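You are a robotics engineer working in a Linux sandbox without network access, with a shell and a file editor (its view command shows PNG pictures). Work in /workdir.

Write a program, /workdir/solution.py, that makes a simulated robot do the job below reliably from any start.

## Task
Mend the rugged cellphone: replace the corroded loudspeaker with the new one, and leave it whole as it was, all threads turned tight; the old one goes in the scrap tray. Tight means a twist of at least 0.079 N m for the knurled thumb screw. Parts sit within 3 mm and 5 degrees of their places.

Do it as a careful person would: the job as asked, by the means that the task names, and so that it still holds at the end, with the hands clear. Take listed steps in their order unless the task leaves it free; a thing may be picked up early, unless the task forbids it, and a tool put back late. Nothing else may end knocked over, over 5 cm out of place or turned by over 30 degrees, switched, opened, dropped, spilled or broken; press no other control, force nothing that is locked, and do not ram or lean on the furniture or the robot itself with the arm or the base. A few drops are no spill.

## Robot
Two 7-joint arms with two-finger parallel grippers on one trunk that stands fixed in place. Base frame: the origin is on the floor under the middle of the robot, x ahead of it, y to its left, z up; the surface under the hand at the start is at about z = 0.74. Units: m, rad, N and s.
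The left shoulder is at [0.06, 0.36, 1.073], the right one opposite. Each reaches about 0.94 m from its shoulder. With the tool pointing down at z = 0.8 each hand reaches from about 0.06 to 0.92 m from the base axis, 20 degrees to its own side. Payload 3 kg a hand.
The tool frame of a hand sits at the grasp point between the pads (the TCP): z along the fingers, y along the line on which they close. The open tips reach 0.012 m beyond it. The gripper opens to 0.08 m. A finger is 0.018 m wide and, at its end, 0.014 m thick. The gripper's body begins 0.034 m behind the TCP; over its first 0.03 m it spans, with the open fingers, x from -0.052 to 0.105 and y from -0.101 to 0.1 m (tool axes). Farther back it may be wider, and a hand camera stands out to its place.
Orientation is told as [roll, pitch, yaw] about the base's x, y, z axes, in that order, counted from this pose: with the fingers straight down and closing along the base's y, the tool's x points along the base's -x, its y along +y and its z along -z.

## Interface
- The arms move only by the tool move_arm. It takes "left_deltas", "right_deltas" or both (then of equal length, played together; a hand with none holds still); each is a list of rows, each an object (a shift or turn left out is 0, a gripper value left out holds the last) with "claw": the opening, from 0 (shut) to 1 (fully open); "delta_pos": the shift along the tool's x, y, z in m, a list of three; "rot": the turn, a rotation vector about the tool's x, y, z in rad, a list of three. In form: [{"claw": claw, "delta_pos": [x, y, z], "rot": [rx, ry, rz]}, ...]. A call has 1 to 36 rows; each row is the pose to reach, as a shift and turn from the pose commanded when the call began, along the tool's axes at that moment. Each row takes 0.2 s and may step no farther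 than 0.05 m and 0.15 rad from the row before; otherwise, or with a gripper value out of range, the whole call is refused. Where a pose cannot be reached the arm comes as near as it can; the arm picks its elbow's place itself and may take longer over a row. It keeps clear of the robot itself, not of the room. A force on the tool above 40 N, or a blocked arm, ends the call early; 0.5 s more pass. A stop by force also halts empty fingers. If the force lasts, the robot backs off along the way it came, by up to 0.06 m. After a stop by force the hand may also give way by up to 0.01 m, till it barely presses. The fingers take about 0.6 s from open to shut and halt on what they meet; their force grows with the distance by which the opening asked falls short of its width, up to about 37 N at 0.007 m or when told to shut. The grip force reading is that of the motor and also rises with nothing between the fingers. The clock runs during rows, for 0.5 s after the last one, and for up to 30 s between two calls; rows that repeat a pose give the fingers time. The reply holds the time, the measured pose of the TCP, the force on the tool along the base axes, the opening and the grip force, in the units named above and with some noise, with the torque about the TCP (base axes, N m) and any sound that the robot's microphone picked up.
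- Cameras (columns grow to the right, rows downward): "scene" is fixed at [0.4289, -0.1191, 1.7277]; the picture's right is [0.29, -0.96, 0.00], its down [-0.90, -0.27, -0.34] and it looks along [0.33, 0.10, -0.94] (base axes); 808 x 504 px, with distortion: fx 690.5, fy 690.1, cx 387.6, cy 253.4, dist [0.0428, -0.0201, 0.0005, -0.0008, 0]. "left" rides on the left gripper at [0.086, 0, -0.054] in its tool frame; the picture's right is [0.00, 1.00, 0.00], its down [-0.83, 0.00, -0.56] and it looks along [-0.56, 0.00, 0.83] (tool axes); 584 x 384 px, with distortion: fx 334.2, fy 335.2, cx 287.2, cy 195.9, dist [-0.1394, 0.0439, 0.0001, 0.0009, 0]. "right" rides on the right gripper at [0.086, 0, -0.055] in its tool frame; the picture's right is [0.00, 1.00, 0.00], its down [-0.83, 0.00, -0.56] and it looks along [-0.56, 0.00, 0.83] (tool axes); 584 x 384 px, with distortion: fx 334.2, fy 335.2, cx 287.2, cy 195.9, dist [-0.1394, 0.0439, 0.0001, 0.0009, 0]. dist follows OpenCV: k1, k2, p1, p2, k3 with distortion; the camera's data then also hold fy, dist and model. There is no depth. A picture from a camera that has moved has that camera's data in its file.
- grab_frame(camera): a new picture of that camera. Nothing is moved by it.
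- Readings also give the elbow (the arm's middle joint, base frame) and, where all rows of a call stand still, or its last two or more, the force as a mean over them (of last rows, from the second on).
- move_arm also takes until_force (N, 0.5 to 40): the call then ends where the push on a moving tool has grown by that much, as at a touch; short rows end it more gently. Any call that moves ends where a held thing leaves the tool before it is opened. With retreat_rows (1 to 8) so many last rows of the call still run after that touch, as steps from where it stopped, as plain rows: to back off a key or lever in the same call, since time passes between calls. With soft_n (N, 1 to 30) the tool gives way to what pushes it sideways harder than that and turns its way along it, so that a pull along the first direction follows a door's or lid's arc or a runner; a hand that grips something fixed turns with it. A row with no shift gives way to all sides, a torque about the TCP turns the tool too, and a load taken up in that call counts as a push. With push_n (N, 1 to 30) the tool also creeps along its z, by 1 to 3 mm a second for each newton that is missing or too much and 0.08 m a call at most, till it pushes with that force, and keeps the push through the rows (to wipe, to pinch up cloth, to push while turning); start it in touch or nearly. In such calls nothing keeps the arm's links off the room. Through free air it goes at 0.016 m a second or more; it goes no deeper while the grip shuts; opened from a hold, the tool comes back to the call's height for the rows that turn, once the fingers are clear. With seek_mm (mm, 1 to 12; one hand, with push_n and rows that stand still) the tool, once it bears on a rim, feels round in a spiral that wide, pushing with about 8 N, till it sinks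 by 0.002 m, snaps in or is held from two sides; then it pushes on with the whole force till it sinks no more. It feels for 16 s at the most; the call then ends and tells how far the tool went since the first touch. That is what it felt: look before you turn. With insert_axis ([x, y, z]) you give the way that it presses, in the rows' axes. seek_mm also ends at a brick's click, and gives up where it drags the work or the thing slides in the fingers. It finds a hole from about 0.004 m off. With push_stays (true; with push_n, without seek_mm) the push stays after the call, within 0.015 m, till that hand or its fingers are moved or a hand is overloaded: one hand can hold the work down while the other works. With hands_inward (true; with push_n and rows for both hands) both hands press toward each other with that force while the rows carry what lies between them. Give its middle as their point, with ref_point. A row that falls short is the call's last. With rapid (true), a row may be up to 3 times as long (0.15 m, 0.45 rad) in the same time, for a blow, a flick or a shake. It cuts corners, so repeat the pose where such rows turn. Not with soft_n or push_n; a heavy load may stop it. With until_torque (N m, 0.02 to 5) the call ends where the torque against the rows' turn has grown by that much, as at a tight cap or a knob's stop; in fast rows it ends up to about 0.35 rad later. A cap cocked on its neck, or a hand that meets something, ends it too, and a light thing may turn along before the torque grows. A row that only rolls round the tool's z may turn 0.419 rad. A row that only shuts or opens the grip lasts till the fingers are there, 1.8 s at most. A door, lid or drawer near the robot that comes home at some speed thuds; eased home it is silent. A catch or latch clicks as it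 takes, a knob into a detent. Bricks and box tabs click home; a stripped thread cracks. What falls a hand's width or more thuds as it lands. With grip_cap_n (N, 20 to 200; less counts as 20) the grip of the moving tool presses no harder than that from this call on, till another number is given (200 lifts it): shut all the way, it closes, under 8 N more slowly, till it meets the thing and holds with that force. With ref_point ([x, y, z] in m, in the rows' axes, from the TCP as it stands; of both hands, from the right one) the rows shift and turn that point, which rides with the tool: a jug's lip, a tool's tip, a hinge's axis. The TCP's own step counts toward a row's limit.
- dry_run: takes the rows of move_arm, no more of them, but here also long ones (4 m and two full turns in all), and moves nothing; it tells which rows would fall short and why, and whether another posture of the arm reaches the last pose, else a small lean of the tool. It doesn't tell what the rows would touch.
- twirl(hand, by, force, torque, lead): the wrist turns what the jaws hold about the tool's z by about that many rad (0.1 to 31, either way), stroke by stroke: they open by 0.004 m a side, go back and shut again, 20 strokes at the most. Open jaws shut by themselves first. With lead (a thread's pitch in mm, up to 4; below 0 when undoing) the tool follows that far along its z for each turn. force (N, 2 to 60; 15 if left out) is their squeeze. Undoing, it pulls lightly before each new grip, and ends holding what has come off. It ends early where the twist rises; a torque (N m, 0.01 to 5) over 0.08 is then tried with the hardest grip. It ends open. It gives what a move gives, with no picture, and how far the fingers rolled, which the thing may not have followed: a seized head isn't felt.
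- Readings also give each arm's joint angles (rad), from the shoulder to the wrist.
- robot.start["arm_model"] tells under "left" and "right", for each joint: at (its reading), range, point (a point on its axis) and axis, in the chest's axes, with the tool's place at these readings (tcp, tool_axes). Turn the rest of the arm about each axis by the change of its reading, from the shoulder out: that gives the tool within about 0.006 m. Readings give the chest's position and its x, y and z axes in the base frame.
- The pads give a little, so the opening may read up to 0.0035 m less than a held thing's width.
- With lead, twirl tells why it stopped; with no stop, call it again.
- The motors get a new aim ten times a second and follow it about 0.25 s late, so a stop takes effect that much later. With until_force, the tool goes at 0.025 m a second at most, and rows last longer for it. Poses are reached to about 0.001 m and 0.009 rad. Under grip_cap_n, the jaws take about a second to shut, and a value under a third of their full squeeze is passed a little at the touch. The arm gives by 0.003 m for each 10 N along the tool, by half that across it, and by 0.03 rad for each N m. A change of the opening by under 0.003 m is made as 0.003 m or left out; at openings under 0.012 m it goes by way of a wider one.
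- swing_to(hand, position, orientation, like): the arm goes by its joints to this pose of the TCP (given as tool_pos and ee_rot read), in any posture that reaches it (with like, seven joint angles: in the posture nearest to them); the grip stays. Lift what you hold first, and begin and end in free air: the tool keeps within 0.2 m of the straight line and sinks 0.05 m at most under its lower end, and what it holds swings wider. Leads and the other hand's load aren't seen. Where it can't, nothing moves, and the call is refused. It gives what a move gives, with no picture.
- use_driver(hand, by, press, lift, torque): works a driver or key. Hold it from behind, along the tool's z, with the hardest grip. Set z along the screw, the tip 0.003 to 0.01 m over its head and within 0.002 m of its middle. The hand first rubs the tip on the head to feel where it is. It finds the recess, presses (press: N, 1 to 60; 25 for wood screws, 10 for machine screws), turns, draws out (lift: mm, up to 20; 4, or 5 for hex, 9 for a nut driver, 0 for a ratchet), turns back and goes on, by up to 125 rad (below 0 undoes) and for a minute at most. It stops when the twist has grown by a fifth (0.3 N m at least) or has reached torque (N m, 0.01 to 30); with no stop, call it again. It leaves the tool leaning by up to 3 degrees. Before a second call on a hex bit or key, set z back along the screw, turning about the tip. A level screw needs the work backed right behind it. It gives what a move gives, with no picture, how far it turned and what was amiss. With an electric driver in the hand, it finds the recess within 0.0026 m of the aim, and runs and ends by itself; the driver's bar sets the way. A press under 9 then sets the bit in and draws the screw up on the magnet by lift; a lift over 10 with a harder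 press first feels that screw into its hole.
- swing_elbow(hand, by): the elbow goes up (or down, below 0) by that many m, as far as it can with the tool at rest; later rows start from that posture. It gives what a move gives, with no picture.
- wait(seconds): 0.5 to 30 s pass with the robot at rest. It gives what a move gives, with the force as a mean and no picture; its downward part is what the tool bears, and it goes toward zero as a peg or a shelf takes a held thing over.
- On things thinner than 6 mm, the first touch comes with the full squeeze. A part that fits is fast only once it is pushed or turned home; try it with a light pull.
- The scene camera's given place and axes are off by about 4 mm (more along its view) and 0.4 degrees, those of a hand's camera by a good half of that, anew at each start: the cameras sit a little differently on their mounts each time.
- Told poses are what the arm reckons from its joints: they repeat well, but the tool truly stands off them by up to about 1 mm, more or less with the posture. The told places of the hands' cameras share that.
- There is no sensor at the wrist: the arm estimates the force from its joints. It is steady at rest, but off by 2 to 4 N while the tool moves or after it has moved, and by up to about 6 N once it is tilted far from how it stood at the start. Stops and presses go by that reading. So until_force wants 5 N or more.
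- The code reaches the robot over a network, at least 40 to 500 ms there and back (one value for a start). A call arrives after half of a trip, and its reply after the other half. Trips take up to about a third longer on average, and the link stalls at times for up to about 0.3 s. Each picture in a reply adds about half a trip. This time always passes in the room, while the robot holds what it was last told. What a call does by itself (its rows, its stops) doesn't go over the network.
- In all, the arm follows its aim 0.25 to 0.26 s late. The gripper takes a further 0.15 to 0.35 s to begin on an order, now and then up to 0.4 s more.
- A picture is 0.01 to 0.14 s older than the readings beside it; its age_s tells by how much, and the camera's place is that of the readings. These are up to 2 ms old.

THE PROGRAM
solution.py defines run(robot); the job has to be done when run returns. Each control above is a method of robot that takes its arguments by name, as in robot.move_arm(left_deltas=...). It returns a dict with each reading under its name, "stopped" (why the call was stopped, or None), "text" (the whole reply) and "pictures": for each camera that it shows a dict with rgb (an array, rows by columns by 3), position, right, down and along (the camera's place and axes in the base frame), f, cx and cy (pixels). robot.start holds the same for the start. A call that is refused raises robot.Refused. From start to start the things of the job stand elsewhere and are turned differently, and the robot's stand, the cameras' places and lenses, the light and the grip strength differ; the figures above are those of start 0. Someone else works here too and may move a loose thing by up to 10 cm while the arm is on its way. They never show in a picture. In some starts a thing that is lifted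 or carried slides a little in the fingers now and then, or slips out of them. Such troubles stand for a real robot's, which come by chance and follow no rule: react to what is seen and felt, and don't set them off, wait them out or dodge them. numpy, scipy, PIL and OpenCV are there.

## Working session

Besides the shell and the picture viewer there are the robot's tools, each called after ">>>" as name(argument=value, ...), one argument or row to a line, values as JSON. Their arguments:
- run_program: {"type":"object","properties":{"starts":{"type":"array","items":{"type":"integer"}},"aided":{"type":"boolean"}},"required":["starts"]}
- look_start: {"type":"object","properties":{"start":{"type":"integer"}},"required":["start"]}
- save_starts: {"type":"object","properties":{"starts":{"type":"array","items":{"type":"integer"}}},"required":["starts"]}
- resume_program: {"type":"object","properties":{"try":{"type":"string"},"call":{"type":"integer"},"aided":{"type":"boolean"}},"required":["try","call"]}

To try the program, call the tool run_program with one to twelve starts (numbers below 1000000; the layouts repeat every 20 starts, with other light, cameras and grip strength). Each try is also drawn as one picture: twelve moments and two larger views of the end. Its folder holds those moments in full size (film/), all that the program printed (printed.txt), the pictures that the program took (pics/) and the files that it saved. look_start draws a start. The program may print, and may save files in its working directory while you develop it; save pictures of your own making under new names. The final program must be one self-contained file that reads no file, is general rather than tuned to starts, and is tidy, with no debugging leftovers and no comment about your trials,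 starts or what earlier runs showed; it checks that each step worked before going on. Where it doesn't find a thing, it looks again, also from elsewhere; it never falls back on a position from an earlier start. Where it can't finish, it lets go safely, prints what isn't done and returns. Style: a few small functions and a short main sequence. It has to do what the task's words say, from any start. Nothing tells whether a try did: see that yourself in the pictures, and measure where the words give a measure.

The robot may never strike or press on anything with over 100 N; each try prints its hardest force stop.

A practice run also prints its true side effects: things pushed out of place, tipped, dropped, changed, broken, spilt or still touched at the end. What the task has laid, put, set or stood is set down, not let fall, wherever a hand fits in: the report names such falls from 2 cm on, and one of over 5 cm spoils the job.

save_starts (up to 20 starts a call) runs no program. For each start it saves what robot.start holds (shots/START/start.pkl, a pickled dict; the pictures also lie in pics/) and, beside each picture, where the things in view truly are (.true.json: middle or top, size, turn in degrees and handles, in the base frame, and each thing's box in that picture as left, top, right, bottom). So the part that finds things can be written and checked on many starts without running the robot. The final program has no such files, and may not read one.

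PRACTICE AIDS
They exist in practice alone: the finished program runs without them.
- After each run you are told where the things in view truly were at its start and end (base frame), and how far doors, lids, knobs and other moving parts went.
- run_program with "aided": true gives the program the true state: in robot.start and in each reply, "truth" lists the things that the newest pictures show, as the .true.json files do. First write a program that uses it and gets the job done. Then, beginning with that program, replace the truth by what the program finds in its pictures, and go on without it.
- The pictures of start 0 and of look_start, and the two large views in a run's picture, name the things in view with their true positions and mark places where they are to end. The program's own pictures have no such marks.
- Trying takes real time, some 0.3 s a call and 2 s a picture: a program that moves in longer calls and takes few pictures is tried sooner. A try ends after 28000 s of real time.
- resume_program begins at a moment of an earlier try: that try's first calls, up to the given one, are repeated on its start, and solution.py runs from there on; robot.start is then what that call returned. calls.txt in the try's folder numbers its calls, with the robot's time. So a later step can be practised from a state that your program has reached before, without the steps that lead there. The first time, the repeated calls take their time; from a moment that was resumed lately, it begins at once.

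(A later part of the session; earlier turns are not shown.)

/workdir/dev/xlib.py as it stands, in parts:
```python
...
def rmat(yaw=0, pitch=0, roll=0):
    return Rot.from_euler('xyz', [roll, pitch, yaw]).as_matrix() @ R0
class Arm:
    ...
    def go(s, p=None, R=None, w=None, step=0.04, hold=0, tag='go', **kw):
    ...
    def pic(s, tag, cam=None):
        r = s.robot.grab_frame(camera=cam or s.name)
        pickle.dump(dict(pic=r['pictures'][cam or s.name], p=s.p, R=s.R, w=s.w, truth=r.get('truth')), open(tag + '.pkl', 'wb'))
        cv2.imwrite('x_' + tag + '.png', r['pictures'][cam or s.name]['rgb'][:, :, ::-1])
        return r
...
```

```bash
cd /workdir; cut -c1-150 runs/012_start4/log.txt | sed 's/  */ /g'
```

```text
first cmd [ 55.8 17.8 -164.6] err [0.1 0.2 0.6] rot [-0. -2. -1.] [0.019, 0.216, 0.098, 2.423, -0.042, 0.503, -1.421] [-0.4, 0.0, -0.2]
null cmd [0. 0. 0.] err [ 0.1 -0.1 0.7] rot [-0. -2. -1.] [0.021, 0.216, 0.098, 2.423, -0.042, 0.503, -1.419] [-0.6, -0.6, -0.3]
null cmd [0. 0. 0.] err [ 0.1 -0.1 0.7] rot [-0. -2. -1.] [0.021, 0.216, 0.098, 2.423, -0.042, 0.503, -1.419] [-0.6, -0.6, -0.4]
null cmd [0. 0. 0.] err [ 0.1 -0.1 0.6] rot [-0. -2. -1.] [0.021, 0.216, 0.098, 2.423, -0.042, 0.503, -1.419] [-0.6, -0.7, -0.4]
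hold cmd [0. 0. 0.] err [ 0.1 -0.1 0.7] rot [-0. -2. -1.] [0.021, 0.216, 0.098, 2.423, -0.042, 0.503, -1.419] [-0.5, -0.5, -0.3]
hold cmd [0. 0. 0.] err [ 0.1 -0.1 0.7] rot [-0. -2. -1.] [0.021, 0.216, 0.098, 2.423, -0.042, 0.503, -1.419] [-0.5, -0.6, -0.3]
hold cmd [0. 0. 0.] err [ 0.1 -0.1 0.7] rot [-0. -2. -1.] [0.021, 0.216, 0.098, 2.423, -0.042, 0.503, -1.419] [-0.5, -0.6, -0.4]
y+.3 cmd [0. 0.3 0. ] err [ 0.1 -0.4 0.7] rot [-0. -2. -1.] [0.021, 0.216, 0.098, 2.423, -0.042, 0.503, -1.419] [-0.5, -0.6, -0.3]
y+.3 cmd [0. 0.3 0. ] err [ 0.1 -0.7 0.7] rot [-0. -2. -1.] [0.021, 0.216, 0.098, 2.423, -0.042, 0.503, -1.419] [-0.5, -0.7, -0.3]
y+.3 cmd [0. 0.3 0. ] err [ 0.5 -0.1 0.6] rot [-0. -2. -1.] [0.019, 0.216, 0.096, 2.423, -0.042, 0.503, -1.422] [-0.7, -0.7, -0.4]
y+.3 cmd [0. 0.3 0. ] err [ 0.5 -0.5 0.6] rot [-0. -2. -1.] [0.019, 0.216, 0.096, 2.423, -0.042, 0.503, -1.421] [-0.7, -0.7, -0.4]
y+.3 cmd [0. 0.3 0. ] err [ 0.5 -0.8 0.6] rot [-0. -2. -1.] [0.019, 0.216, 0.096, 2.423, -0.042, 0.503, -1.421] [-0.7, -0.7, -0.4]
y+.3 cmd [0. 0.3 0. ] err [ 0.2 -0.2 0.8] rot [-0. -2. -1.] [0.017, 0.216, 0.096, 2.423, -0.042, 0.503, -1.424] [-0.9, -0.5, -0.3]
y+.3 cmd [0. 0.3 0. ] err [ 0.2 -0.6 0.8] rot [-0. -2. -1.] [0.017, 0.216, 0.096, 2.423, -0.042, 0.503, -1.424] [-0.9, -0.5, -0.3]
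y+.3 cmd [0. 0.3 0. ] err [ 0.2 -0.9 0.8] rot [-0. -2. -1.] [0.017, 0.216, 0.096, 2.423, -0.042, 0.503, -1.424] [-0.9, -0.5, -0.3]
y-.3 cmd [ 0. -0.3 0. ] err [ 0.2 -0.6 0.8] rot [-0. -2. -1.] [0.017, 0.216, 0.096, 2.423, -0.042, 0.503, -1.424] [-0.9, -0.5, -0.3]
y-.3 cmd [ 0. -0.3 0. ] err [ 0.2 -0.3 0.8] rot [-0. -2. -1.] [0.017, 0.216, 0.096, 2.423, -0.042, 0.503, -1.424] [-0.9, -0.5, -0.3]
y-.3 cmd [ 0. -0.3 0. ] err [ 0.2 -0. 0.8] rot [-0. -2. -1.] [0.017, 0.216, 0.096, 2.423, -0.042, 0.503, -1.424] [-0.8, -0.5, -0.3]
y-.3 cmd [ 0. -0.3 0. ] err [ 0.3 -0.5 0.7] rot [-0. -2. -1.] [0.019, 0.216, 0.096, 2.423, -0.042, 0.503, -1.421] [1.1, -0.8, -0.7]
y-.3 cmd [ 0. -0.3 0. ] err [ 0.3 -0.2 0.6] rot [-0. -2. -1.] [0.019, 0.216, 0.096, 2.423, -0.042, 0.503, -1.421] [1.1, -0.9, -0.6]
y-.3 cmd [ 0. -0.3 0. ] err [0.3 0.1 0.7] rot [-0. -2. -1.] [0.019, 0.216, 0.096, 2.423, -0.042, 0.503, -1.421] [1.1, -0.9, -0.6]
y-.3 cmd [ 0. -0.3 0. ] err [ 0.3 -0.5 0.4] rot [-0. -2. -1.] [0.021, 0.216, 0.098, 2.423, -0.044, 0.503, -1.419] [1.2, 1.1, 0.3]
y-.3 cmd [ 0. -0.3 0. ] err [ 0.3 -0.2 0.3] rot [-0. -2. -1.] [0.021, 0.216, 0.098, 2.423, -0.042, 0.503, -1.419] [1.2, 1.1, 0.3]
x+.3 cmd [0.3 0. 0. ] err [ 0. -0.2 0.4] rot [-0. -2. -1.] [0.021, 0.216, 0.098, 2.423, -0.042, 0.503, -1.419] [1.2, 1.1, 0.3]
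x+.3 cmd [0.3 0. 0. ] err [-0.3 -0.1 0.4] rot [-0. -2. -1.] [0.021, 0.216, 0.098, 2.423, -0.042, 0.503, -1.419] [1.2, 1.1, 0.3]
x+.3 cmd [0.3 0. 0. ] err [ 0. -0.4 0.4] rot [ 0. 0. -1.] [0.021, 0.22, 0.098, 2.419, -0.044, 0.504, -1.419] [0.5, 1.7, 0.6]
x+.3 cmd [0.3 0. 0. ] err [-0.3 -0.4 0.6] rot [-0. -2. -1.] [0.021, 0.218, 0.098, 2.419, -0.044, 0.504, -1.419] [0.5, 1.7, 0.5]
x+.3 cmd [0.3 0. 0. ] err [-0.6 -0.4 0.5] rot [-0. -2. -1.] [0.021, 0.218, 0.098, 2.419, -0.044, 0.504, -1.419] [0.6, 1.7, 0.5]
x+.3 cmd [0.3 0. 0. ] err [ 0.1 -0.3 0.5] rot [ 0. 0. -1.] [0.021, 0.222, 0.098, 2.416, -0.044, 0.506, -1.419] [1.0, 1.3, 0.9]
x+.3 cmd [0.3 0. 0. ] err [-0.1 -0.3 0.5] rot [-0. -2. -1.] [0.021, 0.222, 0.098, 2.416, -0.044, 0.506, -1.419] [1.0, 1.3, 0.9]
x+.3 cmd [0.3 0. 0. ] err [-0.4 -0.3 0.5] rot [-0. -2. -1.] [0.021, 0.222, 0.098, 2.416, -0.044, 0.506, -1.419] [1.1, 1.3, 0.9]
x-.3 cmd [-0.3 0. 0. ] err [-0.1 -0.3 0.5] rot [-0. -2. -1.] [0.021, 0.222, 0.098, 2.416, -0.044, 0.506, -1.419] [1.1, 1.3, 0.9]
x-.3 cmd [-0.3 0. 0. ] err [ 0.2 -0.3 0.5] rot [-0. -2. -1.] [0.021, 0.222, 0.098, 2.416, -0.044, 0.506, -1.419] [1.1, 1.4, 0.8]
x-.3 cmd [-0.3 0. 0. ] err [ 0.5 -0.3 0.5] rot [-0. -2. -1.] [0.021, 0.222, 0.098, 2.416, -0.044, 0.506, -1.419] [1.2, 1.4, 0.9]
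x-.3 cmd [-0.3 0. 0. ] err [-0.1 -0.1 0.6] rot [-0. -2. -1.] [0.021, 0.218, 0.098, 2.419, -0.044, 0.504, -1.419] [1.2, 0.3, -0.6]
x-.3 cmd [-0.3 0. 0. ] err [ 0.2 -0.1 0.5] rot [-0. -2. -1.] [0.021, 0.218, 0.098, 2.419, -0.044, 0.504, -1.419] [1.2, 0.4, -0.5]
x-.3 cmd [-0.3 0. 0. ] err [ 0.5 -0.1 0.5] rot [-0. -2. -1.] [0.021, 0.218, 0.098, 2.419, -0.044, 0.504, -1.419] [1.3, 0.4, -0.6]
x-.3 cmd [-0.3 0. 0. ] err [ 0. -0.4 0.6] rot [-0. -2. -1.] [0.021, 0.216, 0.098, 2.423, -0.044, 0.503, -1.419] [1.6, 1.0, -0.4]
x-.3 cmd [-0.3 0. 0. ] err [ 0.2 -0.4 0.5] rot [-0. -2. -1.] [0.021, 0.216, 0.098, 2.423, -0.042, 0.503, -1.419] [1.7, 1.0, -0.5]
z-2 cmd [ 0. 0. -2.] err [ 0.2 -0.2 0. ] rot [ 0. 0. -1.] [0.021, 0.223, 0.096, 2.423, -0.044, 0.497, -1.419] [0.8, 0.7, 0.3]
z-2 cmd [ 0. 0. -2.] err [-0.1 -0.2 -0.1] rot [ 0. 0. -1.] [0.021, 0.229, 0.096, 2.423, -0.045, 0.492, -1.417] [1.1, -0.1, 0.5]
z-2 cmd [ 0. 0. -2.] err [ 0.2 -0.4 -0.1] rot [ 0. 0. -1.] [0.021, 0.234, 0.096, 2.421, -0.047, 0.487, -1.415] [0.1, -0.4, 1.2]
z-2 cmd [ 0. 0. -2.] err [ 0.3 -0.2 -0.2] rot [ 0. 0. -1.] [0.021, 0.239, 0.096, 2.421, -0.047, 0.482, -1.415] [1.1, -0.8, 0.7]
z-2 cmd [ 0. 0. -2.] err [ 0.3 -0.3 -0.2] rot [-0. -2. -1.] [0.021, 0.244, 0.094, 2.421, -0.049, 0.476, -1.415] [1.2, 0.1, 1.9]
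z-2 cmd [ 0. 0. -2.] err [ 0.2 -0.5 -0.1] rot [-0. -2. -1.] [0.021, 0.25, 0.094, 2.421, -0.051, 0.473, -1.414] [0.9, 0.4, 2.9]
z-2 cmd [ 0. 0. -2.] err [ 0.3 -0.2 0. ] rot [-0. -2. -1.] [0.023, 0.255, 0.094, 2.421, -0.052, 0.468, -1.414] [2.0, -0.1, 2.4]
z-2 cmd [ 0. 0. -2.] err [ 0.4 -0.3 0.1] rot [ 0. 0. -1.] [0.023, 0.258, 0.094, 2.421, -0.052, 0.463, -1.412] [0.9, -0.8, 1.9]
away cmd [13.8 32.9 16. ] err [-0.2 -0.2 0.9] rot [-2. 0. -1.] [-0.031, 0.237, 0.082, 2.386, -0.035, 0.517, -1.494] [0.5, -1.3, 0.0]
over cmd [-13.8 -32.9 0. ] err [ 0.1 -0.9 0. ] rot [-0. -2. -1.] [0.016, 0.218, 0.103, 2.424, -0.047, 0.499, -1.415] [2.5, 0.4, -0.4]
down cmd [ 0. 0. -30.] err [-0.1 -0.6 0.6] rot [-0. -2. -1.] [0.019, 0.295, 0.096, 2.417, -0.065, 0.431, -1.401] [-1.0, 0.6, -0.5]
feel cmd [ 0. 0. -10.] err [ 0. -0.3 -0.3] rot [ 0. 0. -1.] [0.021, 0.323, 0.091, 2.414, -0.072, 0.407, -1.398] [-0.2, -0.5, -1.7]
hold cmd [0. 0. 0.] err [ 0.3 -0.2 0.1] rot [-0. -2. -1.] [0.021, 0.321, 0.093, 2.414, -0.072, 0.408, -1.398] [0.0, -0.4, -1.3]
away cmd [ 13.2 -52.1 40. ] err [ 0.1 -0.3 0.5] rot [ 2. -0. -0.] [0.087, 0.265, 0.127, 2.347, -0.068, 0.532, -1.302] [0.0, 1.3, -1.3]
over cmd [-13.2 52.1 0. ] err [-0.3 0. 0.4] rot [-2. -2. -1.] [0.009, 0.216, 0.108, 2.426, -0.044, 0.499, -1.421] [0.2, -1.7, -1.3]
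down cmd [ 0. 0. -30.] err [ 0.2 -0.1 0.7] rot [-0. -2. -1.] [0.016, 0.295, 0.098, 2.417, -0.068, 0.431, -1.401] [0.8, -0.9, -0.3]
feel cmd [ 0. 0. -10.] err [-0.2 -0.1 -0.3] rot [-0. -2. -1.] [0.017, 0.323, 0.094, 2.414, -0.075, 0.407, -1.396] [-0.2, -1.2, 0.3]
hold cmd [0. 0. 0.] err [-0.2 -0.1 -0.3] rot [-0. -2. -1.] [0.017, 0.321, 0.094, 2.416, -0.073, 0.407, -1.396] [-0.1, -1.3, 0.2]
away cmd [36.2 17.9 40. ] err [ 0.1 -0.4 0.9] rot [-2. 1. -2.] [-0.023, 0.291, 0.099, 2.302, -0.052, 0.552, -1.456] [0.7, -0.6, -0.5]
over cmd [-36.2 -17.9 0. ] err [-0.1 0.1 0.2] rot [-0. -4. -1.] [0.002, 0.216, 0.115, 2.426, -0.052, 0.497, -1.412] [0.7, -0.4, -0.8]
down cmd [ 0. 0. -30.] err [-0.3 -0.2 0.5] rot [-0. -2. -1.] [0.007, 0.295, 0.106, 2.417, -0.073, 0.431, -1.398] [0.5, -0.1, -0.6]
feel cmd [ 0. 0. -10.] err [ 0.4 -0.2 0.2] rot [-0. -2. -1.] [0.009, 0.323, 0.103, 2.414, -0.08, 0.408, -1.393] [0.6, -1.1, 0.2]
hold cmd [0. 0. 0.] err [ 0.4 -0.1 0.3] rot [-0. -2. -1.] [0.009, 0.321, 0.103, 2.414, -0.08, 0.408, -1.393] [0.7, -1.1, 0.2]
away cmd [-21.5 23.2 40. ] err [ 0.3 -0.4 -0.1] rot [-2. -2. -0.] [-0.042, 0.166, 0.115, 2.505, -0.04, 0.471, -1.464] [1.2, -0.9, -1.4]
over cmd [ 21.5 -23.2 0. ] err [ 0.2 -0.3 0. ] rot [ 1. -0. -1.] [-0.009, 0.218, 0.126, 2.421, -0.058, 0.504, -1.407] [1.3, 0.3, -1.3]
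down cmd [ 0. 0. -30.] err [ 0.1 -0.6 1. ] rot [-0. -1. -1.] [-0.003, 0.295, 0.115, 2.416, -0.079, 0.431, -1.393] [0.7, -0.2, 0.2]
feel cmd [ 0. 0. -10.] err [ 0.1 -0.1 -0.3] rot [-0. -1. -1.] [-0.002, 0.323, 0.112, 2.414, -0.087, 0.407, -1.388] [1.5, -0.8, -0.4]
hold cmd [0. 0. 0.] err [ 0. -0.1 -0.3] rot [-0. -1. -1.] [-0.002, 0.323, 0.112, 2.414, -0.087, 0.407, -1.388] [1.5, -0.7, -0.4]
away cmd [14.6 11.8 40. ] err [ 0.2 -0.6 0.4] rot [ 0. 0. -1.] [-0.033, 0.246, 0.124, 2.377, -0.059, 0.522, -1.433] [0.0, -1.0, -0.9]
over cmd [-14.6 -11.8 0. ] err [0.1 0.2 0.6] rot [-0. -3. -0.] [-0.017, 0.216, 0.133, 2.424, -0.061, 0.501, -1.407] [0.0, -1.6, -0.7]
down cmd [ 0. 0. -30.] err [-0.3 -0.4 0.7] rot [-0. -2. -2.] [-0.012, 0.295, 0.122, 2.417, -0.084, 0.431, -1.389] [0.8, 0.4, 0.0]
feel cmd [ 0. 0. -10.] err [0.4 0.1 0. ] rot [-0. -2. -2.] [-0.009, 0.323, 0.117, 2.412, -0.093, 0.407, -1.384] [0.2, 0.8, -0.8]
hold cmd [0. 0. 0.] err [0.3 0.1 0. ] rot [-0. -2. -2.] [-0.009, 0.323, 0.117, 2.414, -0.093, 0.408, -1.384] [0.2, 0.9, -1.0]
away cmd [ 1.1 21.9 40. ] err [-0.2 -0.8 -0.3] rot [-2. -2. -2.] [-0.058, 0.216, 0.129, 2.428, -0.056, 0.499, -1.454] [1.8, 0.0, 0.2]
over cmd [ -1.1 -21.9 0. ] err [-0.2 -0.2 -0.5] rot [ 0. 0. -0.] [-0.026, 0.22, 0.141, 2.424, -0.066, 0.501, -1.401] [1.2, 0.5, -0.2]
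down cmd [ 0. 0. -30.] err [-0.2 -0.3 0.2] rot [-0. -2. -2.] [0.023, 0.293, 0.093, 2.419, -0.063, 0.431, -1.405] [1.4, -0.1, -0.9]
feel cmd [ 0. 0. -10.] err [-0.3 -0.3 0.2] rot [-0. -2. -2.] [0.024, 0.321, 0.089, 2.416, -0.068, 0.407, -1.4] [1.9, 0.1, 0.2]
hold cmd [0. 0. 0.] err [-0.4 -0.2 0.2] rot [-0. -2. -2.] [0.024, 0.319, 0.089, 2.416, -0.068, 0.407, -1.4] [2.0, 0.1, 0.1]
away cmd [-29.5 -6.5 40. ] err [ 0.1 -0.2 -0.5] rot [-0. -2. -0.] [0.024, 0.157, 0.115, 2.52, -0.04, 0.464, -1.398] [0.2, -0.2, -0.8]
over cmd [29.5 6.5 0. ] err [-0.1 -0.3 0.5] rot [ 0. 1. -2.] [0.012, 0.218, 0.106, 2.421, -0.045, 0.506, -1.417] [-0.7, -2.4, -0.4]
down cmd [ 0. 0. -30.] err [ 0. -0.1 0.6] rot [-0. -2. -2.] [0.017, 0.293, 0.098, 2.417, -0.066, 0.431, -1.403] [0.0, -0.3, -0.1]
feel cmd [ 0. 0. -10.] err [ 0. -0.4 0.1] rot [-0. -2. -2.] [0.019, 0.321, 0.093, 2.414, -0.073, 0.407, -1.398] [1.3, -1.1, -0.7]
hold cmd [0. 0. 0.] err [-0.1 -0.4 0.2] rot [-0. -2. -2.] [0.019, 0.321, 0.093, 2.414, -0.073, 0.407, -1.398] [1.2, -1.2, -0.7]
away cmd [-19.3 24. 40. ] err [-0. -0.5 0. ] rot [-2. -2. -2.] [-0.031, 0.169, 0.103, 2.498, -0.037, 0.473, -1.468] [1.0, -0.6, 0.9]
over cmd [ 19.3 -24. 0. ] err [-0.2 -0.7 0.1] rot [ 2. 1. -2.] [0.003, 0.22, 0.115, 2.421, -0.054, 0.504, -1.41] [1.1, -0.4, 0.1]
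down cmd [ 0. 0. -30.] err [ 0. -0.3 0. ] rot [-0. -2. -2.] [0.007, 0.295, 0.106, 2.417, -0.073, 0.431, -1.398] [0.1, 0.1, 0.1]
feel cmd [ 0. 0. -10.] err [ 0. -0.3 0.2] rot [-0. -2. -2.] [0.009, 0.321, 0.101, 2.414, -0.08, 0.407, -1.393] [1.1, -0.3, 0.3]
hold cmd [0. 0. 0.] err [-0.1 -0.2 0.3] rot [-0. -2. -2.] [0.009, 0.321, 0.101, 2.414, -0.08, 0.407, -1.393] [1.1, -0.3, 0.3]
away cmd [ 1.6 -11.7 40. ] err [-0.1 -0.2 -0.4] rot [ 0. 0. -2.] [0.014, 0.225, 0.126, 2.414, -0.058, 0.504, -1.386] [-0.6, -0.4, -1.0]
over cmd [-1.6 11.7 0. ] err [-0.1 0. -0.1] rot [-2. -2. -2.] [-0.005, 0.218, 0.12, 2.424, -0.052, 0.501, -1.414] [1.4, -1.4, 0.1]
down cmd [ 0. 0. -30.] err [-0.5 -0.1 -0.3] rot [-0. -2. -2.] [0.002, 0.295, 0.11, 2.419, -0.075, 0.429, -1.396] [0.5, -1.6, 0.1]
feel cmd [ 0. 0. -10.] err [ 0.3 -0.3 0.4] rot [-0. -2. -2.] [0.005, 0.321, 0.106, 2.414, -0.084, 0.408, -1.391] [1.3, -0.4, 0.8]
hold cmd [0. 0. 0.] err [ 0.3 -0.3 0.5] rot [-0. -2. -2.] [0.005, 0.321, 0.106, 2.414, -0.082, 0.408, -1.391] [1.3, -0.4, 0.7]
away cmd [-31.3 -10.3 40. ] err [ 0.3 -0.5 -0.1] rot [-0. -2. -0.] [0.009, 0.154, 0.138, 2.524, -0.047, 0.464, -1.384] [1.0, -0.2, -0.9]
over cmd [31.3 10.3 0. ] err [ 0.2 -0.4 0. ] rot [ 0. 1. -2.] [-0.009, 0.22, 0.126, 2.421, -0.054, 0.504, -1.412] [1.2, 0.4, -0.5]
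down cmd [ 0. 0. -30.] err [ 0. -0.2 0.4] rot [-0. -2. -2.] [-0.002, 0.295, 0.115, 2.417, -0.079, 0.431, -1.395] [0.7, 0.2, 0.0]
feel cmd [ 0. 0. -10.] err [ 0. -0.2 0.3] rot [-0. -2. -2.] [0.0, 0.321, 0.11, 2.414, -0.086, 0.408, -1.388] [0.7, 0.0, 1.8]
hold cmd [0. 0. 0.] err [ 0. -0.1 0.2] rot [-0. -2. -2.] [0.0, 0.321, 0.11, 2.414, -0.086, 0.408, -1.388] [0.8, 0.1, 1.7]
```

```bash
cd /workdir; cat > dev/vl.py <<'E'
import numpy as np, cv2, pickle
from scipy.spatial.transform import Rotation as Rot
def load(run, tag): return pickle.load(open(f'/workdir/runs/{run}/{tag}.pkl', 'rb'))
def truth(d, name): 
    T = d['truth']; T = T['things'] if isinstance(T, dict) else T
    return [t for t in T if name in t['name'] and 'centre' in t]
class View:
    def __init__(s, pic, fix=np.zeros(6)):
        s.pic = pic; s.rgb = pic['rgb']
        R = np.array([pic['right'], pic['down'], pic['along']]).T
        s.C = np.array(pic['position']) + R @ fix[:3]; s.R = R @ Rot.from_rotvec(fix[3:]).as_matrix()
    def px(s, P):
        p = s.pic; Q = (np.asarray(P) - s.C) @ s.R
        x, y = Q[..., 0] / Q[..., 2], Q[..., 1] / Q[..., 2]; r = x * x + y * y
        k1, k2, p1, p2, k3 = p['dist']; g = 1 + r * (k1 + r * (k2 + r * k3))
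        return np.stack([p['f'] * (x * g + 2 * p1 * x * y + p2 * (r + 2 * x * x)) + p['cx'], p['fy'] * (y * g + p1 * (r + 2 * y * y) + 2 * p2 * x * y) + p['cy']], -1)
    def ortho(s, c, hx, hy, res):
        """rows: -x ... picture right = +y, picture down = +x"""
        X, Y = np.meshgrid(np.arange(-hx, hx + 1e-9, res), np.arange(-hy, hy + 1e-9, res), indexing='ij')
        uv = s.px(np.stack([X + c[0], Y + c[1], X * 0 + c[2]], -1)).astype(np.float32)
        return cv2.remap(s.rgb, uv[..., 0], uv[..., 1], cv2.INTER_CUBIC)
def grid(im, hx, hy, res, step=0.01, gamma=1.0):
    im = ((im / 255.) ** gamma * 255).astype(np.uint8)[:, :, ::-1].copy()
    for x in np.arange(-int(hx / step), int(hx / step) + 1) * step:
        for y in np.arange(-int(hy / step), int(hy / step) + 1) * step:
            cv2.drawMarker(im, (int(round((y + hy) / res)), int(round((x + hx) / res))), (255, 0, 255) if (x or y) else (0, 0, 255), cv2.MARKER_CROSS, 7, 1)
    return im
E
cat > dev/t1.py <<'E'
from vl import *
d = load('011_start4', 'cal1'); print({k: v for k, v in d['pic'].items() if k != 'rgb'})
for run in ['011_start4','011_start2']:
  for k in range(7):
    d = load(run, f'cal{k}'); v = View(d['pic'])
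    print(np.round(d['R'].T @ (v.C - d['p']) * 1000, 2), np.round(Rot.from_matrix(d['R'].T @ v.R).as_rotvec(), 4))
ims = []
for k in (1, 2, 3, 6):
    d = load('011_start4', f'cal{k}'); v = View(d['pic'])
    ims.append(grid(v.ortho([0.608, 0.11, 0.781], 0.035, 0.07, 0.00016), 0.035, 0.07, 0.00016))
cv2.imwrite('a.png', np.vstack([np.hstack(ims[:2]), np.hstack(ims[2:])]))
E
cd dev; python3 t1.py
```

```text
{'position': array([0.5428, 0.1093, 0.8725]), 'right': array([ 5.e-03,  1.e+00, -6.e-04]), 'down': array([ 0.8269, -0.0038,  0.5623]), 'along': array([ 0.5623, -0.0033, -0.8269]), 'f': 334.2, 'cx': 287.2, 'cy': 195.9, 'fy': 335.2, 'dist': array([-1.394e-01,  4.390e-02,  1.000e-04,  9.000e-04,  0.000e+00]), 'model': 'radial', 'age_s': 0.096}
[ 85.    -0.75 -52.5 ] [-0.4671 -0.4699  1.5195]
[ 85.1   -0.33 -53.5 ] [-0.4673 -0.4682  1.5195]
[ 85.     0.32 -53.9 ] [-0.4684 -0.4667  1.5165]
[ 86.89   0.99 -53.25] [-0.4668 -0.4663  1.5163]
[ 85.09   0.72 -53.67] [-0.4677 -0.4654  1.5207]
[ 84.72  -0.8  -53.85] [-0.467  -0.4683  1.5187]
[ 85.5   -0.62 -53.5 ] [-0.4674 -0.4685  1.522 ]
[ 85.11   1.96 -53.12] [-0.4696 -0.4698  1.5191]
[ 85.7    1.13 -53.4 ] [-0.4716 -0.4694  1.5182]
[ 86.29  -0.65 -53.24] [-0.4699 -0.4624  1.5224]
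[ 85.46  -1.53 -53.18] [-0.4656 -0.4666  1.5161]
[ 8.675e+01 -1.000e-02 -5.381e+01] [-0.4685 -0.4647  1.5229]
[ 84.98   1.29 -53.  ] [-0.4701 -0.4689  1.5198]
[ 84.46  -0.1  -53.25] [-0.4674 -0.4697  1.5177]
```

View /workdir/dev/a.png

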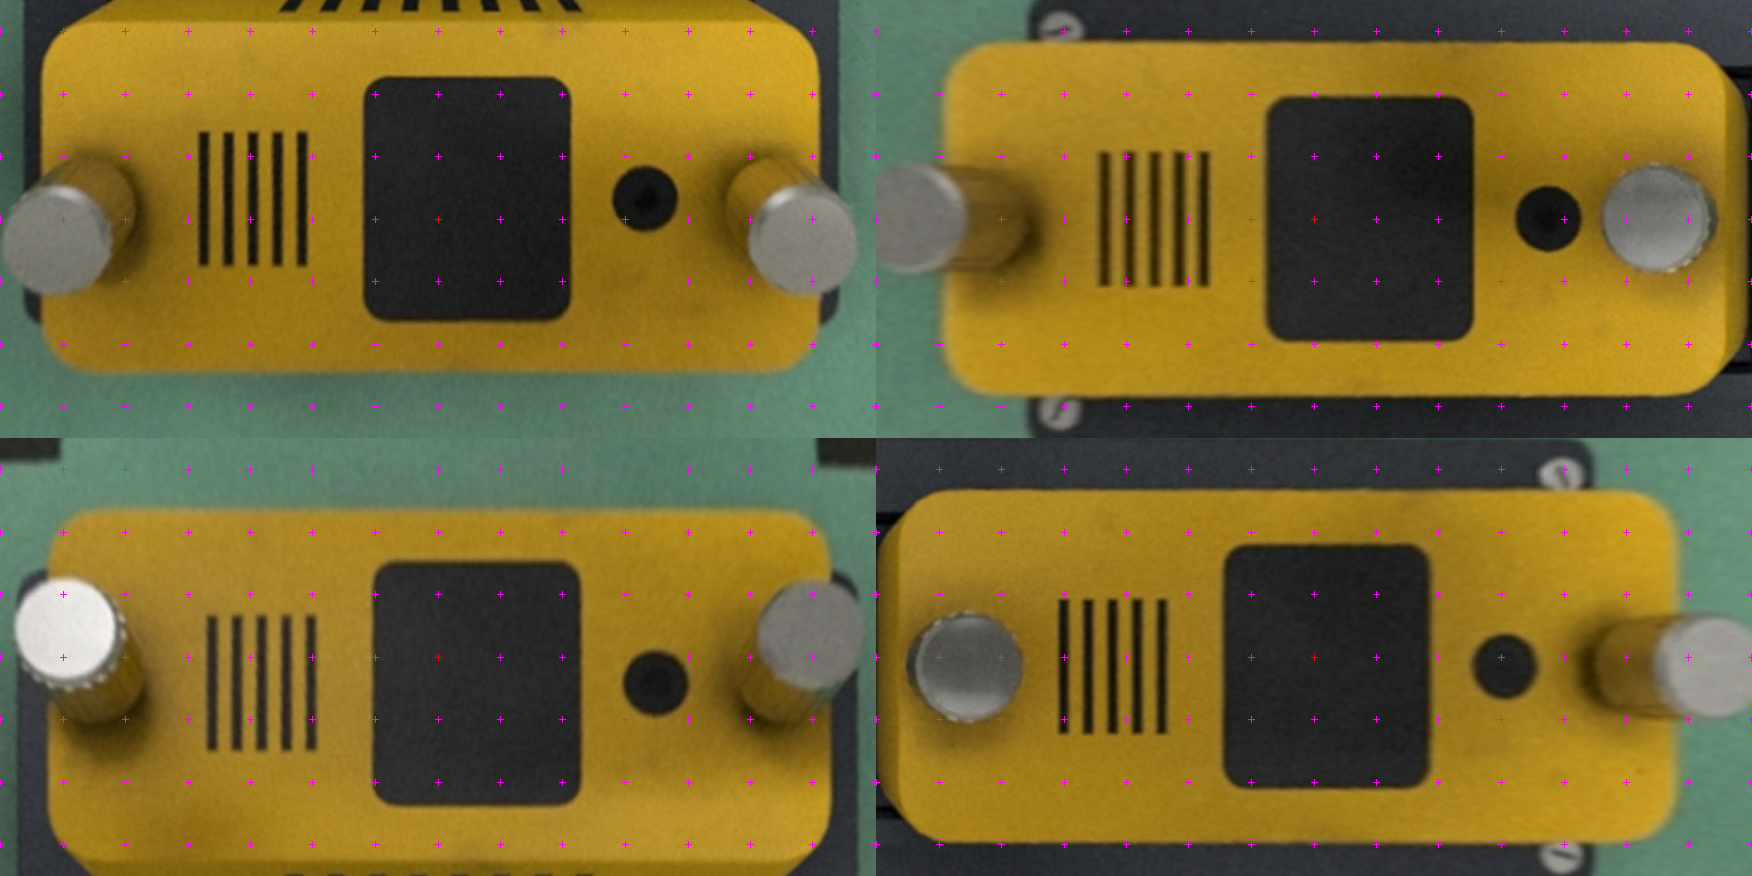

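```bash
cd /workdir/dev; cat > core.py <<'E'
import cv2
import numpy as np
from scipy.optimize import least_squares
from scipy.spatial.transform import Rotation

MM = 0.001
DOWN = np.diag([-1.0, 1.0, -1.0, 1.0])


def pose(x=0.0, y=0.0, z=0.0, yaw=0.0, pitch=0.0, roll=0.0):
    m = np.eye(4)
    m[:3, :3] = Rotation.from_euler('xyz', [roll, pitch, yaw]).as_matrix()
    m[:3, 3] = x, y, z
    return m


def nudge(m, d):
    """m shifted by d[:3] and turned by d[3:], both in its own axes."""
    step = np.eye(4)
    step[:3, :3] = Rotation.from_rotvec(d[3:]).as_matrix()
    step[:3, 3] = d[:3]
    return m @ step


def yaw_of(m):
    return np.arctan2(m[1, 0], m[0, 0])


def edge(tone, x, y, z, long, wide, corner=0.0, foot=None, gap=2.0, keep=None):
    """Points round a rounded rectangle (mm): rows of place, inward normal, tone, foot."""
    a, b = long / 2 - corner, wide / 2 - corner
    rows = []
    for k in range(4):
        c, s = np.cos(k * np.pi / 2), np.sin(k * np.pi / 2)
        h, w = (a, b) if k % 2 == 0 else (b, a)
        local = [(h + corner, t * (w - 0.5 * (corner == 0)), 1, 0) for t in spaced(2 * w / gap)]
        for t in (spaced(corner * np.pi / 2 / gap) + 1) * np.pi / 4:
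            local.append((h + corner * np.cos(t), w + corner * np.sin(t), np.cos(t), np.sin(t)))
        rows += [(x + c * u - s * v, y + s * u + c * v, s * n - c * m, -s * m - c * n) for u, v, m, n in local]
    foot = z if foot is None else foot
    return np.array([[u * MM, v * MM, z * MM, m, n, 0, *tone, foot * MM] for u, v, m, n in rows if not keep or keep(u, v)])


def spaced(n):
    n = int(round(n))
    return (np.arange(n) + 0.5) / max(n, 1) * 2 - 1


def ring(tone, x, y, z, size, **more):
    return edge(tone, x, y, z, size, size, size / 2, **{'gap': size / 5, **more})


class Look:
    def __init__(self, picture, tool, mount):
        self.picture, self.tool, self.camera = picture, tool, tool @ mount
        self.rgb = cv2.GaussianBlur(picture['rgb'].astype(np.float32), (0, 0), 0.6)

    def pixels(self, points, camera=None):
        p, camera = self.picture, self.camera if camera is None else camera
        q = (points - camera[:3, 3]) @ camera[:3, :3]
        depth = np.maximum(q[..., 2], 1e-3)
        x, y = np.clip(q[..., 0] / depth, -2, 2), np.clip(q[..., 1] / depth, -2, 2)
        k1, k2, p1, p2, k3 = p['dist']
        r = x * x + y * y
        grow = 1 + r * (k1 + r * (k2 + r * k3))
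        u = x * grow + 2 * p1 * x * y + p2 * (r + 2 * x * x)
        v = y * grow + 2 * p2 * x * y + p1 * (r + 2 * y * y)
        return np.stack([p['f'] * u + p['cx'], p['fy'] * v + p['cy']], -1)

    def colours(self, uv):
        uv = uv.astype(np.float32)
        return cv2.remap(self.rgb, uv[..., 0], uv[..., 1], cv2.INTER_CUBIC, borderMode=cv2.BORDER_REPLICATE)

    def inside(self, uv):
        rows, columns = self.rgb.shape[:2]
        return np.all((uv > 3) & (uv < [columns - 4, rows - 4]), -1)

    def outline(self, model, at):
        """The model's points as this camera sees them: a wall that faces it ends at its foot."""
        points, eye = model[:, :3].copy(), (self.camera[:3, 3] - at[:3, 3]) @ at[:3, :3]
        facing = np.sum((eye - points) * model[:, 3:6], 1) < 0
        points[facing, 2] = model[facing, 9]
        return points

    def edges(self, model, at, reach):
        """For each point of the model the nearest edge of its tone."""
        points = self.outline(model, at)
        uv = self.pixels(place(at, points))
        along = self.pixels(place(at, points + np.cross(model[:, 3:6], [0, 0, 1e-4]))) - uv
        normal = along[:, ::-1] * [1, -1] / (np.linalg.norm(along, axis=1)[:, None] + 1e-9)
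        inward = self.pixels(place(at, points + 1e-4 * model[:, 3:6])) - uv
        normal *= np.sign(np.sum(normal * inward, 1))[:, None]
        steps = np.arange(-reach - 1, reach + 1.1, 0.5)
        colours = self.colours(uv[:, None] + steps[:, None] * normal[:, None])
        profile = np.einsum('nsc,nc->ns', colours, model[:, 6:9])
        slope = (profile[:, 2:] - profile[:, :-2]) / (colours.mean((1, 2))[:, None] + 15)
        peak = (slope[:, 1:-1] >= slope[:, 2:]) & (slope[:, 1:-1] > slope[:, :-2])
        best = np.argmax(slope[:, 1:-1] * peak / (1 + (steps[2:-2] / reach) ** 2), 1)
        n = np.arange(len(model))
        before, top, after = (slope[n, best + k] for k in range(3))
        offset = steps[best + 2] + 0.25 * (after - before) / np.maximum(2 * top - before - after, 1e-6)
        seen = self.inside(uv)
        good = seen & peak[n, best] & (top > 0.03)
        return points[good], (uv + offset[:, None] * normal)[good], normal[good], seen.sum(), good


def place(at, points):
    return points @ at[:3, :3].T + at[:3, 3]
E
cat > t2.py <<'E'
from core import *
from vl import load, truth
import sys
RED = np.array([1., 0, 0])
def shell(m):
    wx, wl, ww, wc, dx, dd, sx, sp, sw, sl = m
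    return np.vstack([edge(-RED, wx, 0, 0, wl, ww, wc), ring(-RED, dx, 0, 0, dd)] + [edge(-RED, sx + sp * k, 0, 0, sw, sl, gap=3.1) for k in range(-2, 3)])
m0 = np.array([-6., 34, 40, 4, -35, 10.8, 29, 4.05, 1.6, 22])
def campose(p):
    m = np.eye(4); m[:3, :3] = Rotation.from_matrix(np.array([p['right'], p['down'], p['along']]).T).as_matrix(); m[:3, 3] = p['position']; return m
for mode in 'AB':
  for run in ['011_start2', '011_start4', '011_start6', '011_start14']:
    D = [load(run, f'cal{k}') for k in range(7)]
    c = truth(D[0], 'shell')[0]['centre']
    tools = []
    for d in D:
        t = np.eye(4); t[:3, :3] = d['R']; t[:3, 3] = d['p']; tools.append(t)
    mounts = [np.linalg.inv(t) @ campose(d['pic']) for t, d in zip(tools, D)]
    mount = mounts[0].copy(); mount[:3, 3] = np.mean([m[:3, 3] for m in mounts], 0); mount[:3, :3] = Rotation.from_matrix([m[:3, :3] for m in mounts]).mean().as_matrix()
    if mode == 'A': tools = [campose(d['pic']) @ np.linalg.inv(mount) for d in D]
    L = [Look(d['pic'], t, mount) for d, t in zip(D, tools)]
    at0 = pose(c[0], c[1], 0.781, -np.pi / 2)
    x = np.zeros(12); m = m0.copy()
    for it, reach in enumerate([14, 10, 6, 3, 2, 2]):
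        M = shell(m); keep = np.arange(len(M)) < (len(M) if it > 2 else 80)
        for l in L: l.camera = l.tool @ nudge(mount, x[6:])
        E = [l.edges(M[keep], nudge(at0, x[:6]), reach) for l in L]
        def res(x, split=False):
            r = [np.sum((l.pixels(place(nudge(at0, x[:6]), e[0]), l.tool @ nudge(mount, x[6:])) - e[1]) * e[2], 1) for l, e in zip(L, E)]
            return r if split else np.concatenate(r + [x / [1, 1, 1e-4, 1e-3, 1e-3, 1, 0.01, 0.01, 0.01, 0.01, 0.01, 0.01]])
        x = least_squares(res, x, loss='cauchy', f_scale=max(0.5, reach / 4), x_scale=1e-3).x
    print(mode, run, 'shell', np.round(x[:6] * 1000, 2), 'mount', np.round(x[6:] * 1000, 2), 'rms', [round(float(np.sqrt(np.mean(r ** 2))), 2) for r in res(x, True)])
    # per-view residual pose
    out = []
    for l in L:
        l.camera = l.tool @ nudge(mount, x[6:]); y = np.zeros(6); at = nudge(at0, x[:6])
        for reach in (4, 2):
            e = l.edges(M, nudge(at, y), reach)
            y = least_squares(lambda y: np.r_[np.sum((l.pixels(place(nudge(at, y), e[0])) - e[1]) * e[2], 1), y / [1, 1, 1, 1e-4, 1e-4, 1]], y, loss='cauchy', f_scale=0.5, x_scale=1e-3).x
        out.append(np.round(y[[0, 1, 2, 5]] * 1000, 1).tolist())
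    print('    ', out)
E
python3 t2.py; python3 -c "
import pickle; s=pickle.load(open('/workdir/shots/4/start.pkl','rb')); print(s.keys()); 
for h in ('left','right'):
    m=s['arm_model'][h]; print(h, m if not isinstance(m,dict) else {k:(v if k!='joints' else [(j['range']) for j in v]) for k,v in m.items()})
"
```

```text
A 011_start2 shell [-1.7  -0.16 -1.73  0.27  1.96  7.39] mount [-1.64 -0.1   4.83 -3.99  3.31 -2.93] rms [0.21, 0.29, 0.35, 0.73, 0.23, 0.22, 0.42]
     [[0.0, 0.3, -0.2, 0.8], [0.0, -0.0, 0.2, 0.9], [0.0, -0.1, -0.2, -0.8], [0.4, -0.2, -0.5, 2.6], [0.0, -0.1, -0.1, -2.1], [0.0, -0.1, 0.2, 0.6], [-0.2, -0.1, -0.0, -0.3]]
A 011_start4 shell [ 0.41  0.67  0.7  -0.08 -4.64  2.03] mount [ 0.89  2.59 -1.09 -3.65 -1.14 -2.64] rms [0.41, 0.94, 0.21, 0.24, 0.15, 0.2, 0.29]
     [[0.1, 0.2, -1.0, -1.0], [0.0, -0.7, -0.1, -1.2], [0.0, 0.1, 0.0, 0.3], [-0.0, 0.2, 0.2, 2.7], [-0.0, 0.0, 0.0, -1.4], [0.0, 0.1, -0.2, -1.1], [-0.0, 0.1, 0.1, 0.1]]
A 011_start6 shell [ 1.04 -0.25 -0.01 -0.36 -0.07 -2.8 ] mount [ 1.11  2.77 -5.17 -3.18 -7.6  -0.31] rms [0.29, 0.28, 0.31, 0.29, 0.25, 0.27, 0.37]
     [[-0.0, 0.4, -0.5, -1.0], [-0.0, -0.0, 0.2, 1.0], [0.4, 0.1, -0.3, -0.6], [-0.1, 0.1, 0.1, 0.3], [-0.1, 0.0, 0.2, -1.0], [0.1, 0.2, -0.4, 1.5], [-0.2, -0.1, -0.5, -0.3]]
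A 011_start14 shell [-1.14  0.05 -0.94  0.29  2.22  2.79] mount [ 3.52 -2.76 -1.16 -3.41  1.25 -5.09] rms [0.17, 0.29, 0.18, 0.23, 0.22, 0.25, 0.21]
     [[0.1, 0.1, -0.1, 1.0], [0.0, -0.1, 0.2, 0.8], [0.0, -0.1, -0.1, 0.1], [0.0, -0.1, -0.0, 0.9], [-0.0, 0.1, -0.1, -1.4], [-0.1, -0.0, 0.0, -1.0], [-0.1, -0.0, -0.2, 0.3]]
B 011_start2 shell [-0.19 -0.32 -1.38  4.11  3.83  6.1 ] mount [-3.13 -0.11  4.69 -6.66 10.59  1.1 ] rms [0.29, 0.32, 0.43, 0.48, 0.43, 0.27, 1.29]
     [[0.1, 0.0, -0.3, 0.0], [0.0, 0.2, -0.2, -0.7], [-0.6, 0.1, 0.5, 2.7], [0.2, -0.3, -0.1, -4.5], [0.2, -0.2, -0.5, 0.7], [-0.1, -0.2, 0.5, -2.2], [-0.7, 0.1, -0.0, -0.0]]
B 011_start4 shell [-4.000e-02  1.000e-02  9.000e-01 -9.000e-02 -1.700e+00 -1.114e+01] mount [  2.45   3.64  -1.64   2.11 -12.27   7.78] rms [0.37, 0.33, 0.24, 1.58, 0.43, 0.28, 0.21]
     [[-0.2, 0.0, 0.2, 0.4], [-0.1, -0.3, 0.3, 0.6], [0.2, -0.0, -0.2, -3.7], [-0.9, -0.8, 0.8, -2.3], [-0.2, 0.1, 0.6, -1.2], [0.1, 0.0, -0.1, 2.6], [-0.0, 0.0, -0.1, 1.5]]
B 011_start6 shell [ 0.39  0.16  0.01 -0.25 -0.23  8.06] mount [  0.87   2.84  -5.31  -2.55  -4.9  -10.8 ] rms [0.28, 0.28, 0.36, 0.24, 0.92, 0.27, 0.27]
     [[0.0, 0.2, -0.2, 0.3], [0.0, 0.1, -0.1, 0.4], [0.2, 0.1, -0.1, -3.8], [-0.0, -0.0, -0.1, -1.0], [-0.2, -0.5, 0.2, 1.1], [-0.0, -0.0, -0.1, 2.6], [-0.2, -0.1, -0.4, 1.9]]
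B 011_start14 shell [-0.17  0.39  1.55  0.09 -0.96  3.4 ] mount [ 4.39 -0.99 -2.82 -1.28 -6.11 -6.56] rms [0.18, 0.29, 0.43, 0.45, 0.67, 0.43, 0.82]
     [[0.1, 0.0, 0.1, -0.2], [0.0, -0.1, 0.2, 0.3], [0.4, 0.1, -0.2, -2.9], [0.1, -0.4, -0.7, 0.6], [0.1, -0.3, -0.6, -0.5], [0.1, 0.4, -1.1, 1.2], [-0.1, -0.6, -0.0, -4.0]]
dict_keys(['stopped', 'text', 'time_s', 'left_tool_pos', 'left_ee_rot', 'left_force', 'left_torque', 'left_width', 'left_grasp_force', 'left_joint angles', 'left_elbow', 'right_tool_pos', 'right_ee_rot', 'right_force', 'right_torque', 'right_width', 'right_grasp_force', 'right_joint angles', 'right_elbow', 'chest position', 'chest axes', 'pictures', 'arm_model'])
left {'at': [0.14539, -0.02688, 0.07871, 2.22756, 0.00192, 0.94021, 0.22585], 'range': [[-2.86234, 2.86234], [-1.72788, 1.72788], [-2.86234, 2.86234], [0.10472, 3.03687], [-2.86234, 2.86234], [-0.57596, 3.12414], [-3.64774, 2.07694]], 'point': [[0.06, 0.36, 0.0], [0.06, 0.36, 0.0], [0.0516, 0.3612, 0.3159], [0.132, 0.3429, 0.3181], [0.482, 0.2635, 0.1585], [0.482, 0.2635, 0.1585], [0.5679, 0.2441, 0.0516]], 'axis': [[0.0, 0.0, -1.0], [0.1449, 0.9894, 0.0], [0.0265, -0.0039, -0.9996], [0.2222, 0.975, 0.0021], [-0.7881, 0.1783, 0.5892], [0.2211, 0.9752, 0.0006], [-0.0007, -0.0005, 1.0]], 'slides': [False, False, False, False, False, False, False], 'tcp': [0.568, 0.2441, -0.0484], 'tool_axes': [[-1.0, -0.0029, -0.0007], [-0.0029, 1.0, 0.0005], [0.0007, 0.0005, -1.0]]}
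right {'at': [0.17855, 0.14486, 0.07941, 2.0101, -0.01501, 0.98559, 0.26494], 'range': [[-2.86234, 2.86234], [-1.72788, 1.72788], [-2.86234, 2.86234], [0.10472, 3.03687], [-2.86234, 2.86234], [-0.57596, 3.12414], [-3.64774, 2.07694]], 'point': [[0.06, -0.36, 0.0], [0.06, -0.36, 0.0], [0.1049, -0.3519, 0.3127], [0.1838, -0.331, 0.3008], [0.5372, -0.2364, 0.158], [0.5372, -0.2364, 0.158], [0.6224, -0.2134, 0.0512]], 'axis': [[0.0, 0.0, 1.0], [-0.1775, 0.9841, 0.0], [0.142, 0.0256, 0.9895], [-0.2543, 0.9671, 0.0115], [0.8054, 0.2183, -0.5511], [-0.2623, 0.965, -0.0011], [0.0018, -0.0007, -1.0]], 'slides': [False, False, False, False, False, False, False], 'tcp': [0.6225, -0.2134, -0.0488], 'tool_axes': [[-1.0, -0.0005, -0.0018], [-0.0005, 1.0, -0.0007], [0.0018, -0.0007, -1.0]]}
```

```bash
cd /workdir; cat > dev/e11.py <<'E'
def run(robot):
    rng = np.random.default_rng(1)
    out = []
    for name, sgn in (('left', 1), ('right', -1)):
        L = Arm(robot, name)
        for k in range(12):
            p = [rng.uniform(0.5, 0.72), sgn * rng.uniform(0.0, 0.35), rng.uniform(0.86, 0.92)]
            yaw = -sgn * [0, 1.57, 1.57, 0, -1.57, -1.57, 0, 1.57, 3.0, 1.57, 0, 0][k]
            if sgn < 0: yaw = [0, 1.57, 1.57, 0, -1.57, -1.57, 0, 1.57, 3.0, 1.57, 0, 0][k]
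            L.go(p, rmat(yaw), hold=3)
            pic = robot.grab_frame(camera=name)['pictures'][name]
            out.append((name, L.p, L.R, {k: v for k, v in pic.items() if k != 'rgb'}))
        L.go([0.45, sgn * 0.35, 1.0], rmat(0))
    pickle.dump(out, open('out.pkl', 'wb'))
E
cat dev/xlib.py dev/e11.py > solution.py
```

```text
(no output)
```

>>> run_program(
  starts=[2,4],
  aided=true,
)

```text
start 2: the program ran to its end; ended at 96 s after 50 calls; force stops 0; side effects: none; picture: runs/013_start2/film.png
truly, at the start (base frame, m): new loudspeaker middle [0.62, -0.175, 0.755], turned -82.0 degrees; yellow rear shell middle [0.558, 0.01, 0.771], turned -90.0 degrees; knurled thumb screw middle [0.558, 0.065, 0.782], turned -90.0 degrees; knurled thumb screw middle [0.558, -0.045, 0.782], turned -90.0 degrees; scrap tray top [0.488, -0.23, 0.744], turned -90.0 degrees; screw stand middle [0.638, 0.21, 0.746], turned -90.0 degrees; rugged cellphone middle [0.558, 0.01, 0.766], turned -90.0 degrees; leaflet middle [0.818, 0.089, 0.873], turned -79.0 degrees; scrap tray middle [0.488, -0.23, 0.751], turned -90.0 degrees; spare part rest middle [0.62, -0.175, 0.746], turned -82.0 degrees
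truly, at the end (base frame, m): new loudspeaker middle [0.62, -0.175, 0.755], turned -82.0 degrees; yellow rear shell middle [0.558, 0.01, 0.771], turned -90.0 degrees; knurled thumb screw middle [0.558, 0.065, 0.782], turned -90.0 degrees; knurled thumb screw middle [0.558, -0.045, 0.782], turned -90.0 degrees; scrap tray top [0.488, -0.23, 0.744], turned -90.0 degrees; scrap tray middle [0.488, -0.23, 0.751], turned -90.0 degrees; black thumb nut middle [0.453, 0.586, 0.753], turned -90.0 degrees; screw stand middle [0.638, 0.21, 0.746], turned -90.0 degrees; spare part rest middle [0.62, -0.175, 0.746], turned -82.0 degrees; red clamp bar middle [0.513, 0.67, 0.757], turned -90.0 degrees; red clamp bar middle [0.568, 0.67, 0.757], turned -90.0 degrees; clamp rest middle [0.553, 0.67, 0.746], turned -90.0 degrees; rugged cellphone middle [0.558, 0.01, 0.766], turned -90.0 degrees; pressure plate middle [0.643, 0.67, 0.757], turned -90.0 degrees

start 4: the program ran to its end; ended at 92 s after 50 calls; force stops 0; side effects: none; picture: runs/013_start4/film.png
truly, at the start (base frame, m): new loudspeaker middle [0.694, -0.059, 0.755], turned -105.0 degrees; yellow rear shell middle [0.608, 0.11, 0.771], turned -90.0 degrees; knurled thumb screw middle [0.608, 0.165, 0.782], turned -90.0 degrees; knurled thumb screw middle [0.608, 0.055, 0.782], turned -90.0 degrees; scrap tray top [0.538, -0.13, 0.744], turned -90.0 degrees; rugged cellphone middle [0.608, 0.11, 0.766], turned -90.0 degrees; scrap tray middle [0.538, -0.13, 0.751], turned -90.0 degrees; screw stand middle [0.688, 0.31, 0.746], turned -90.0 degrees; spare part rest middle [0.694, -0.059, 0.746], turned -105.0 degrees; leaflet middle [0.897, 0.101, 0.873], turned -82.0 degrees
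truly, at the end (base frame, m): new loudspeaker middle [0.694, -0.059, 0.755], turned -105.0 degrees; yellow rear shell middle [0.608, 0.11, 0.771], turned -90.0 degrees; knurled thumb screw middle [0.608, 0.165, 0.782], turned -90.0 degrees; knurled thumb screw middle [0.608, 0.055, 0.782], turned -90.0 degrees; scrap tray top [0.538, -0.13, 0.744], turned -90.0 degrees; scrap tray middle [0.538, -0.13, 0.751], turned -90.0 degrees; screw stand middle [0.688, 0.31, 0.746], turned -90.0 degrees; rugged cellphone middle [0.608, 0.11, 0.766], turned -90.0 degrees; module board middle [0.603, -0.675, 0.746], turned -90.0 degrees
```

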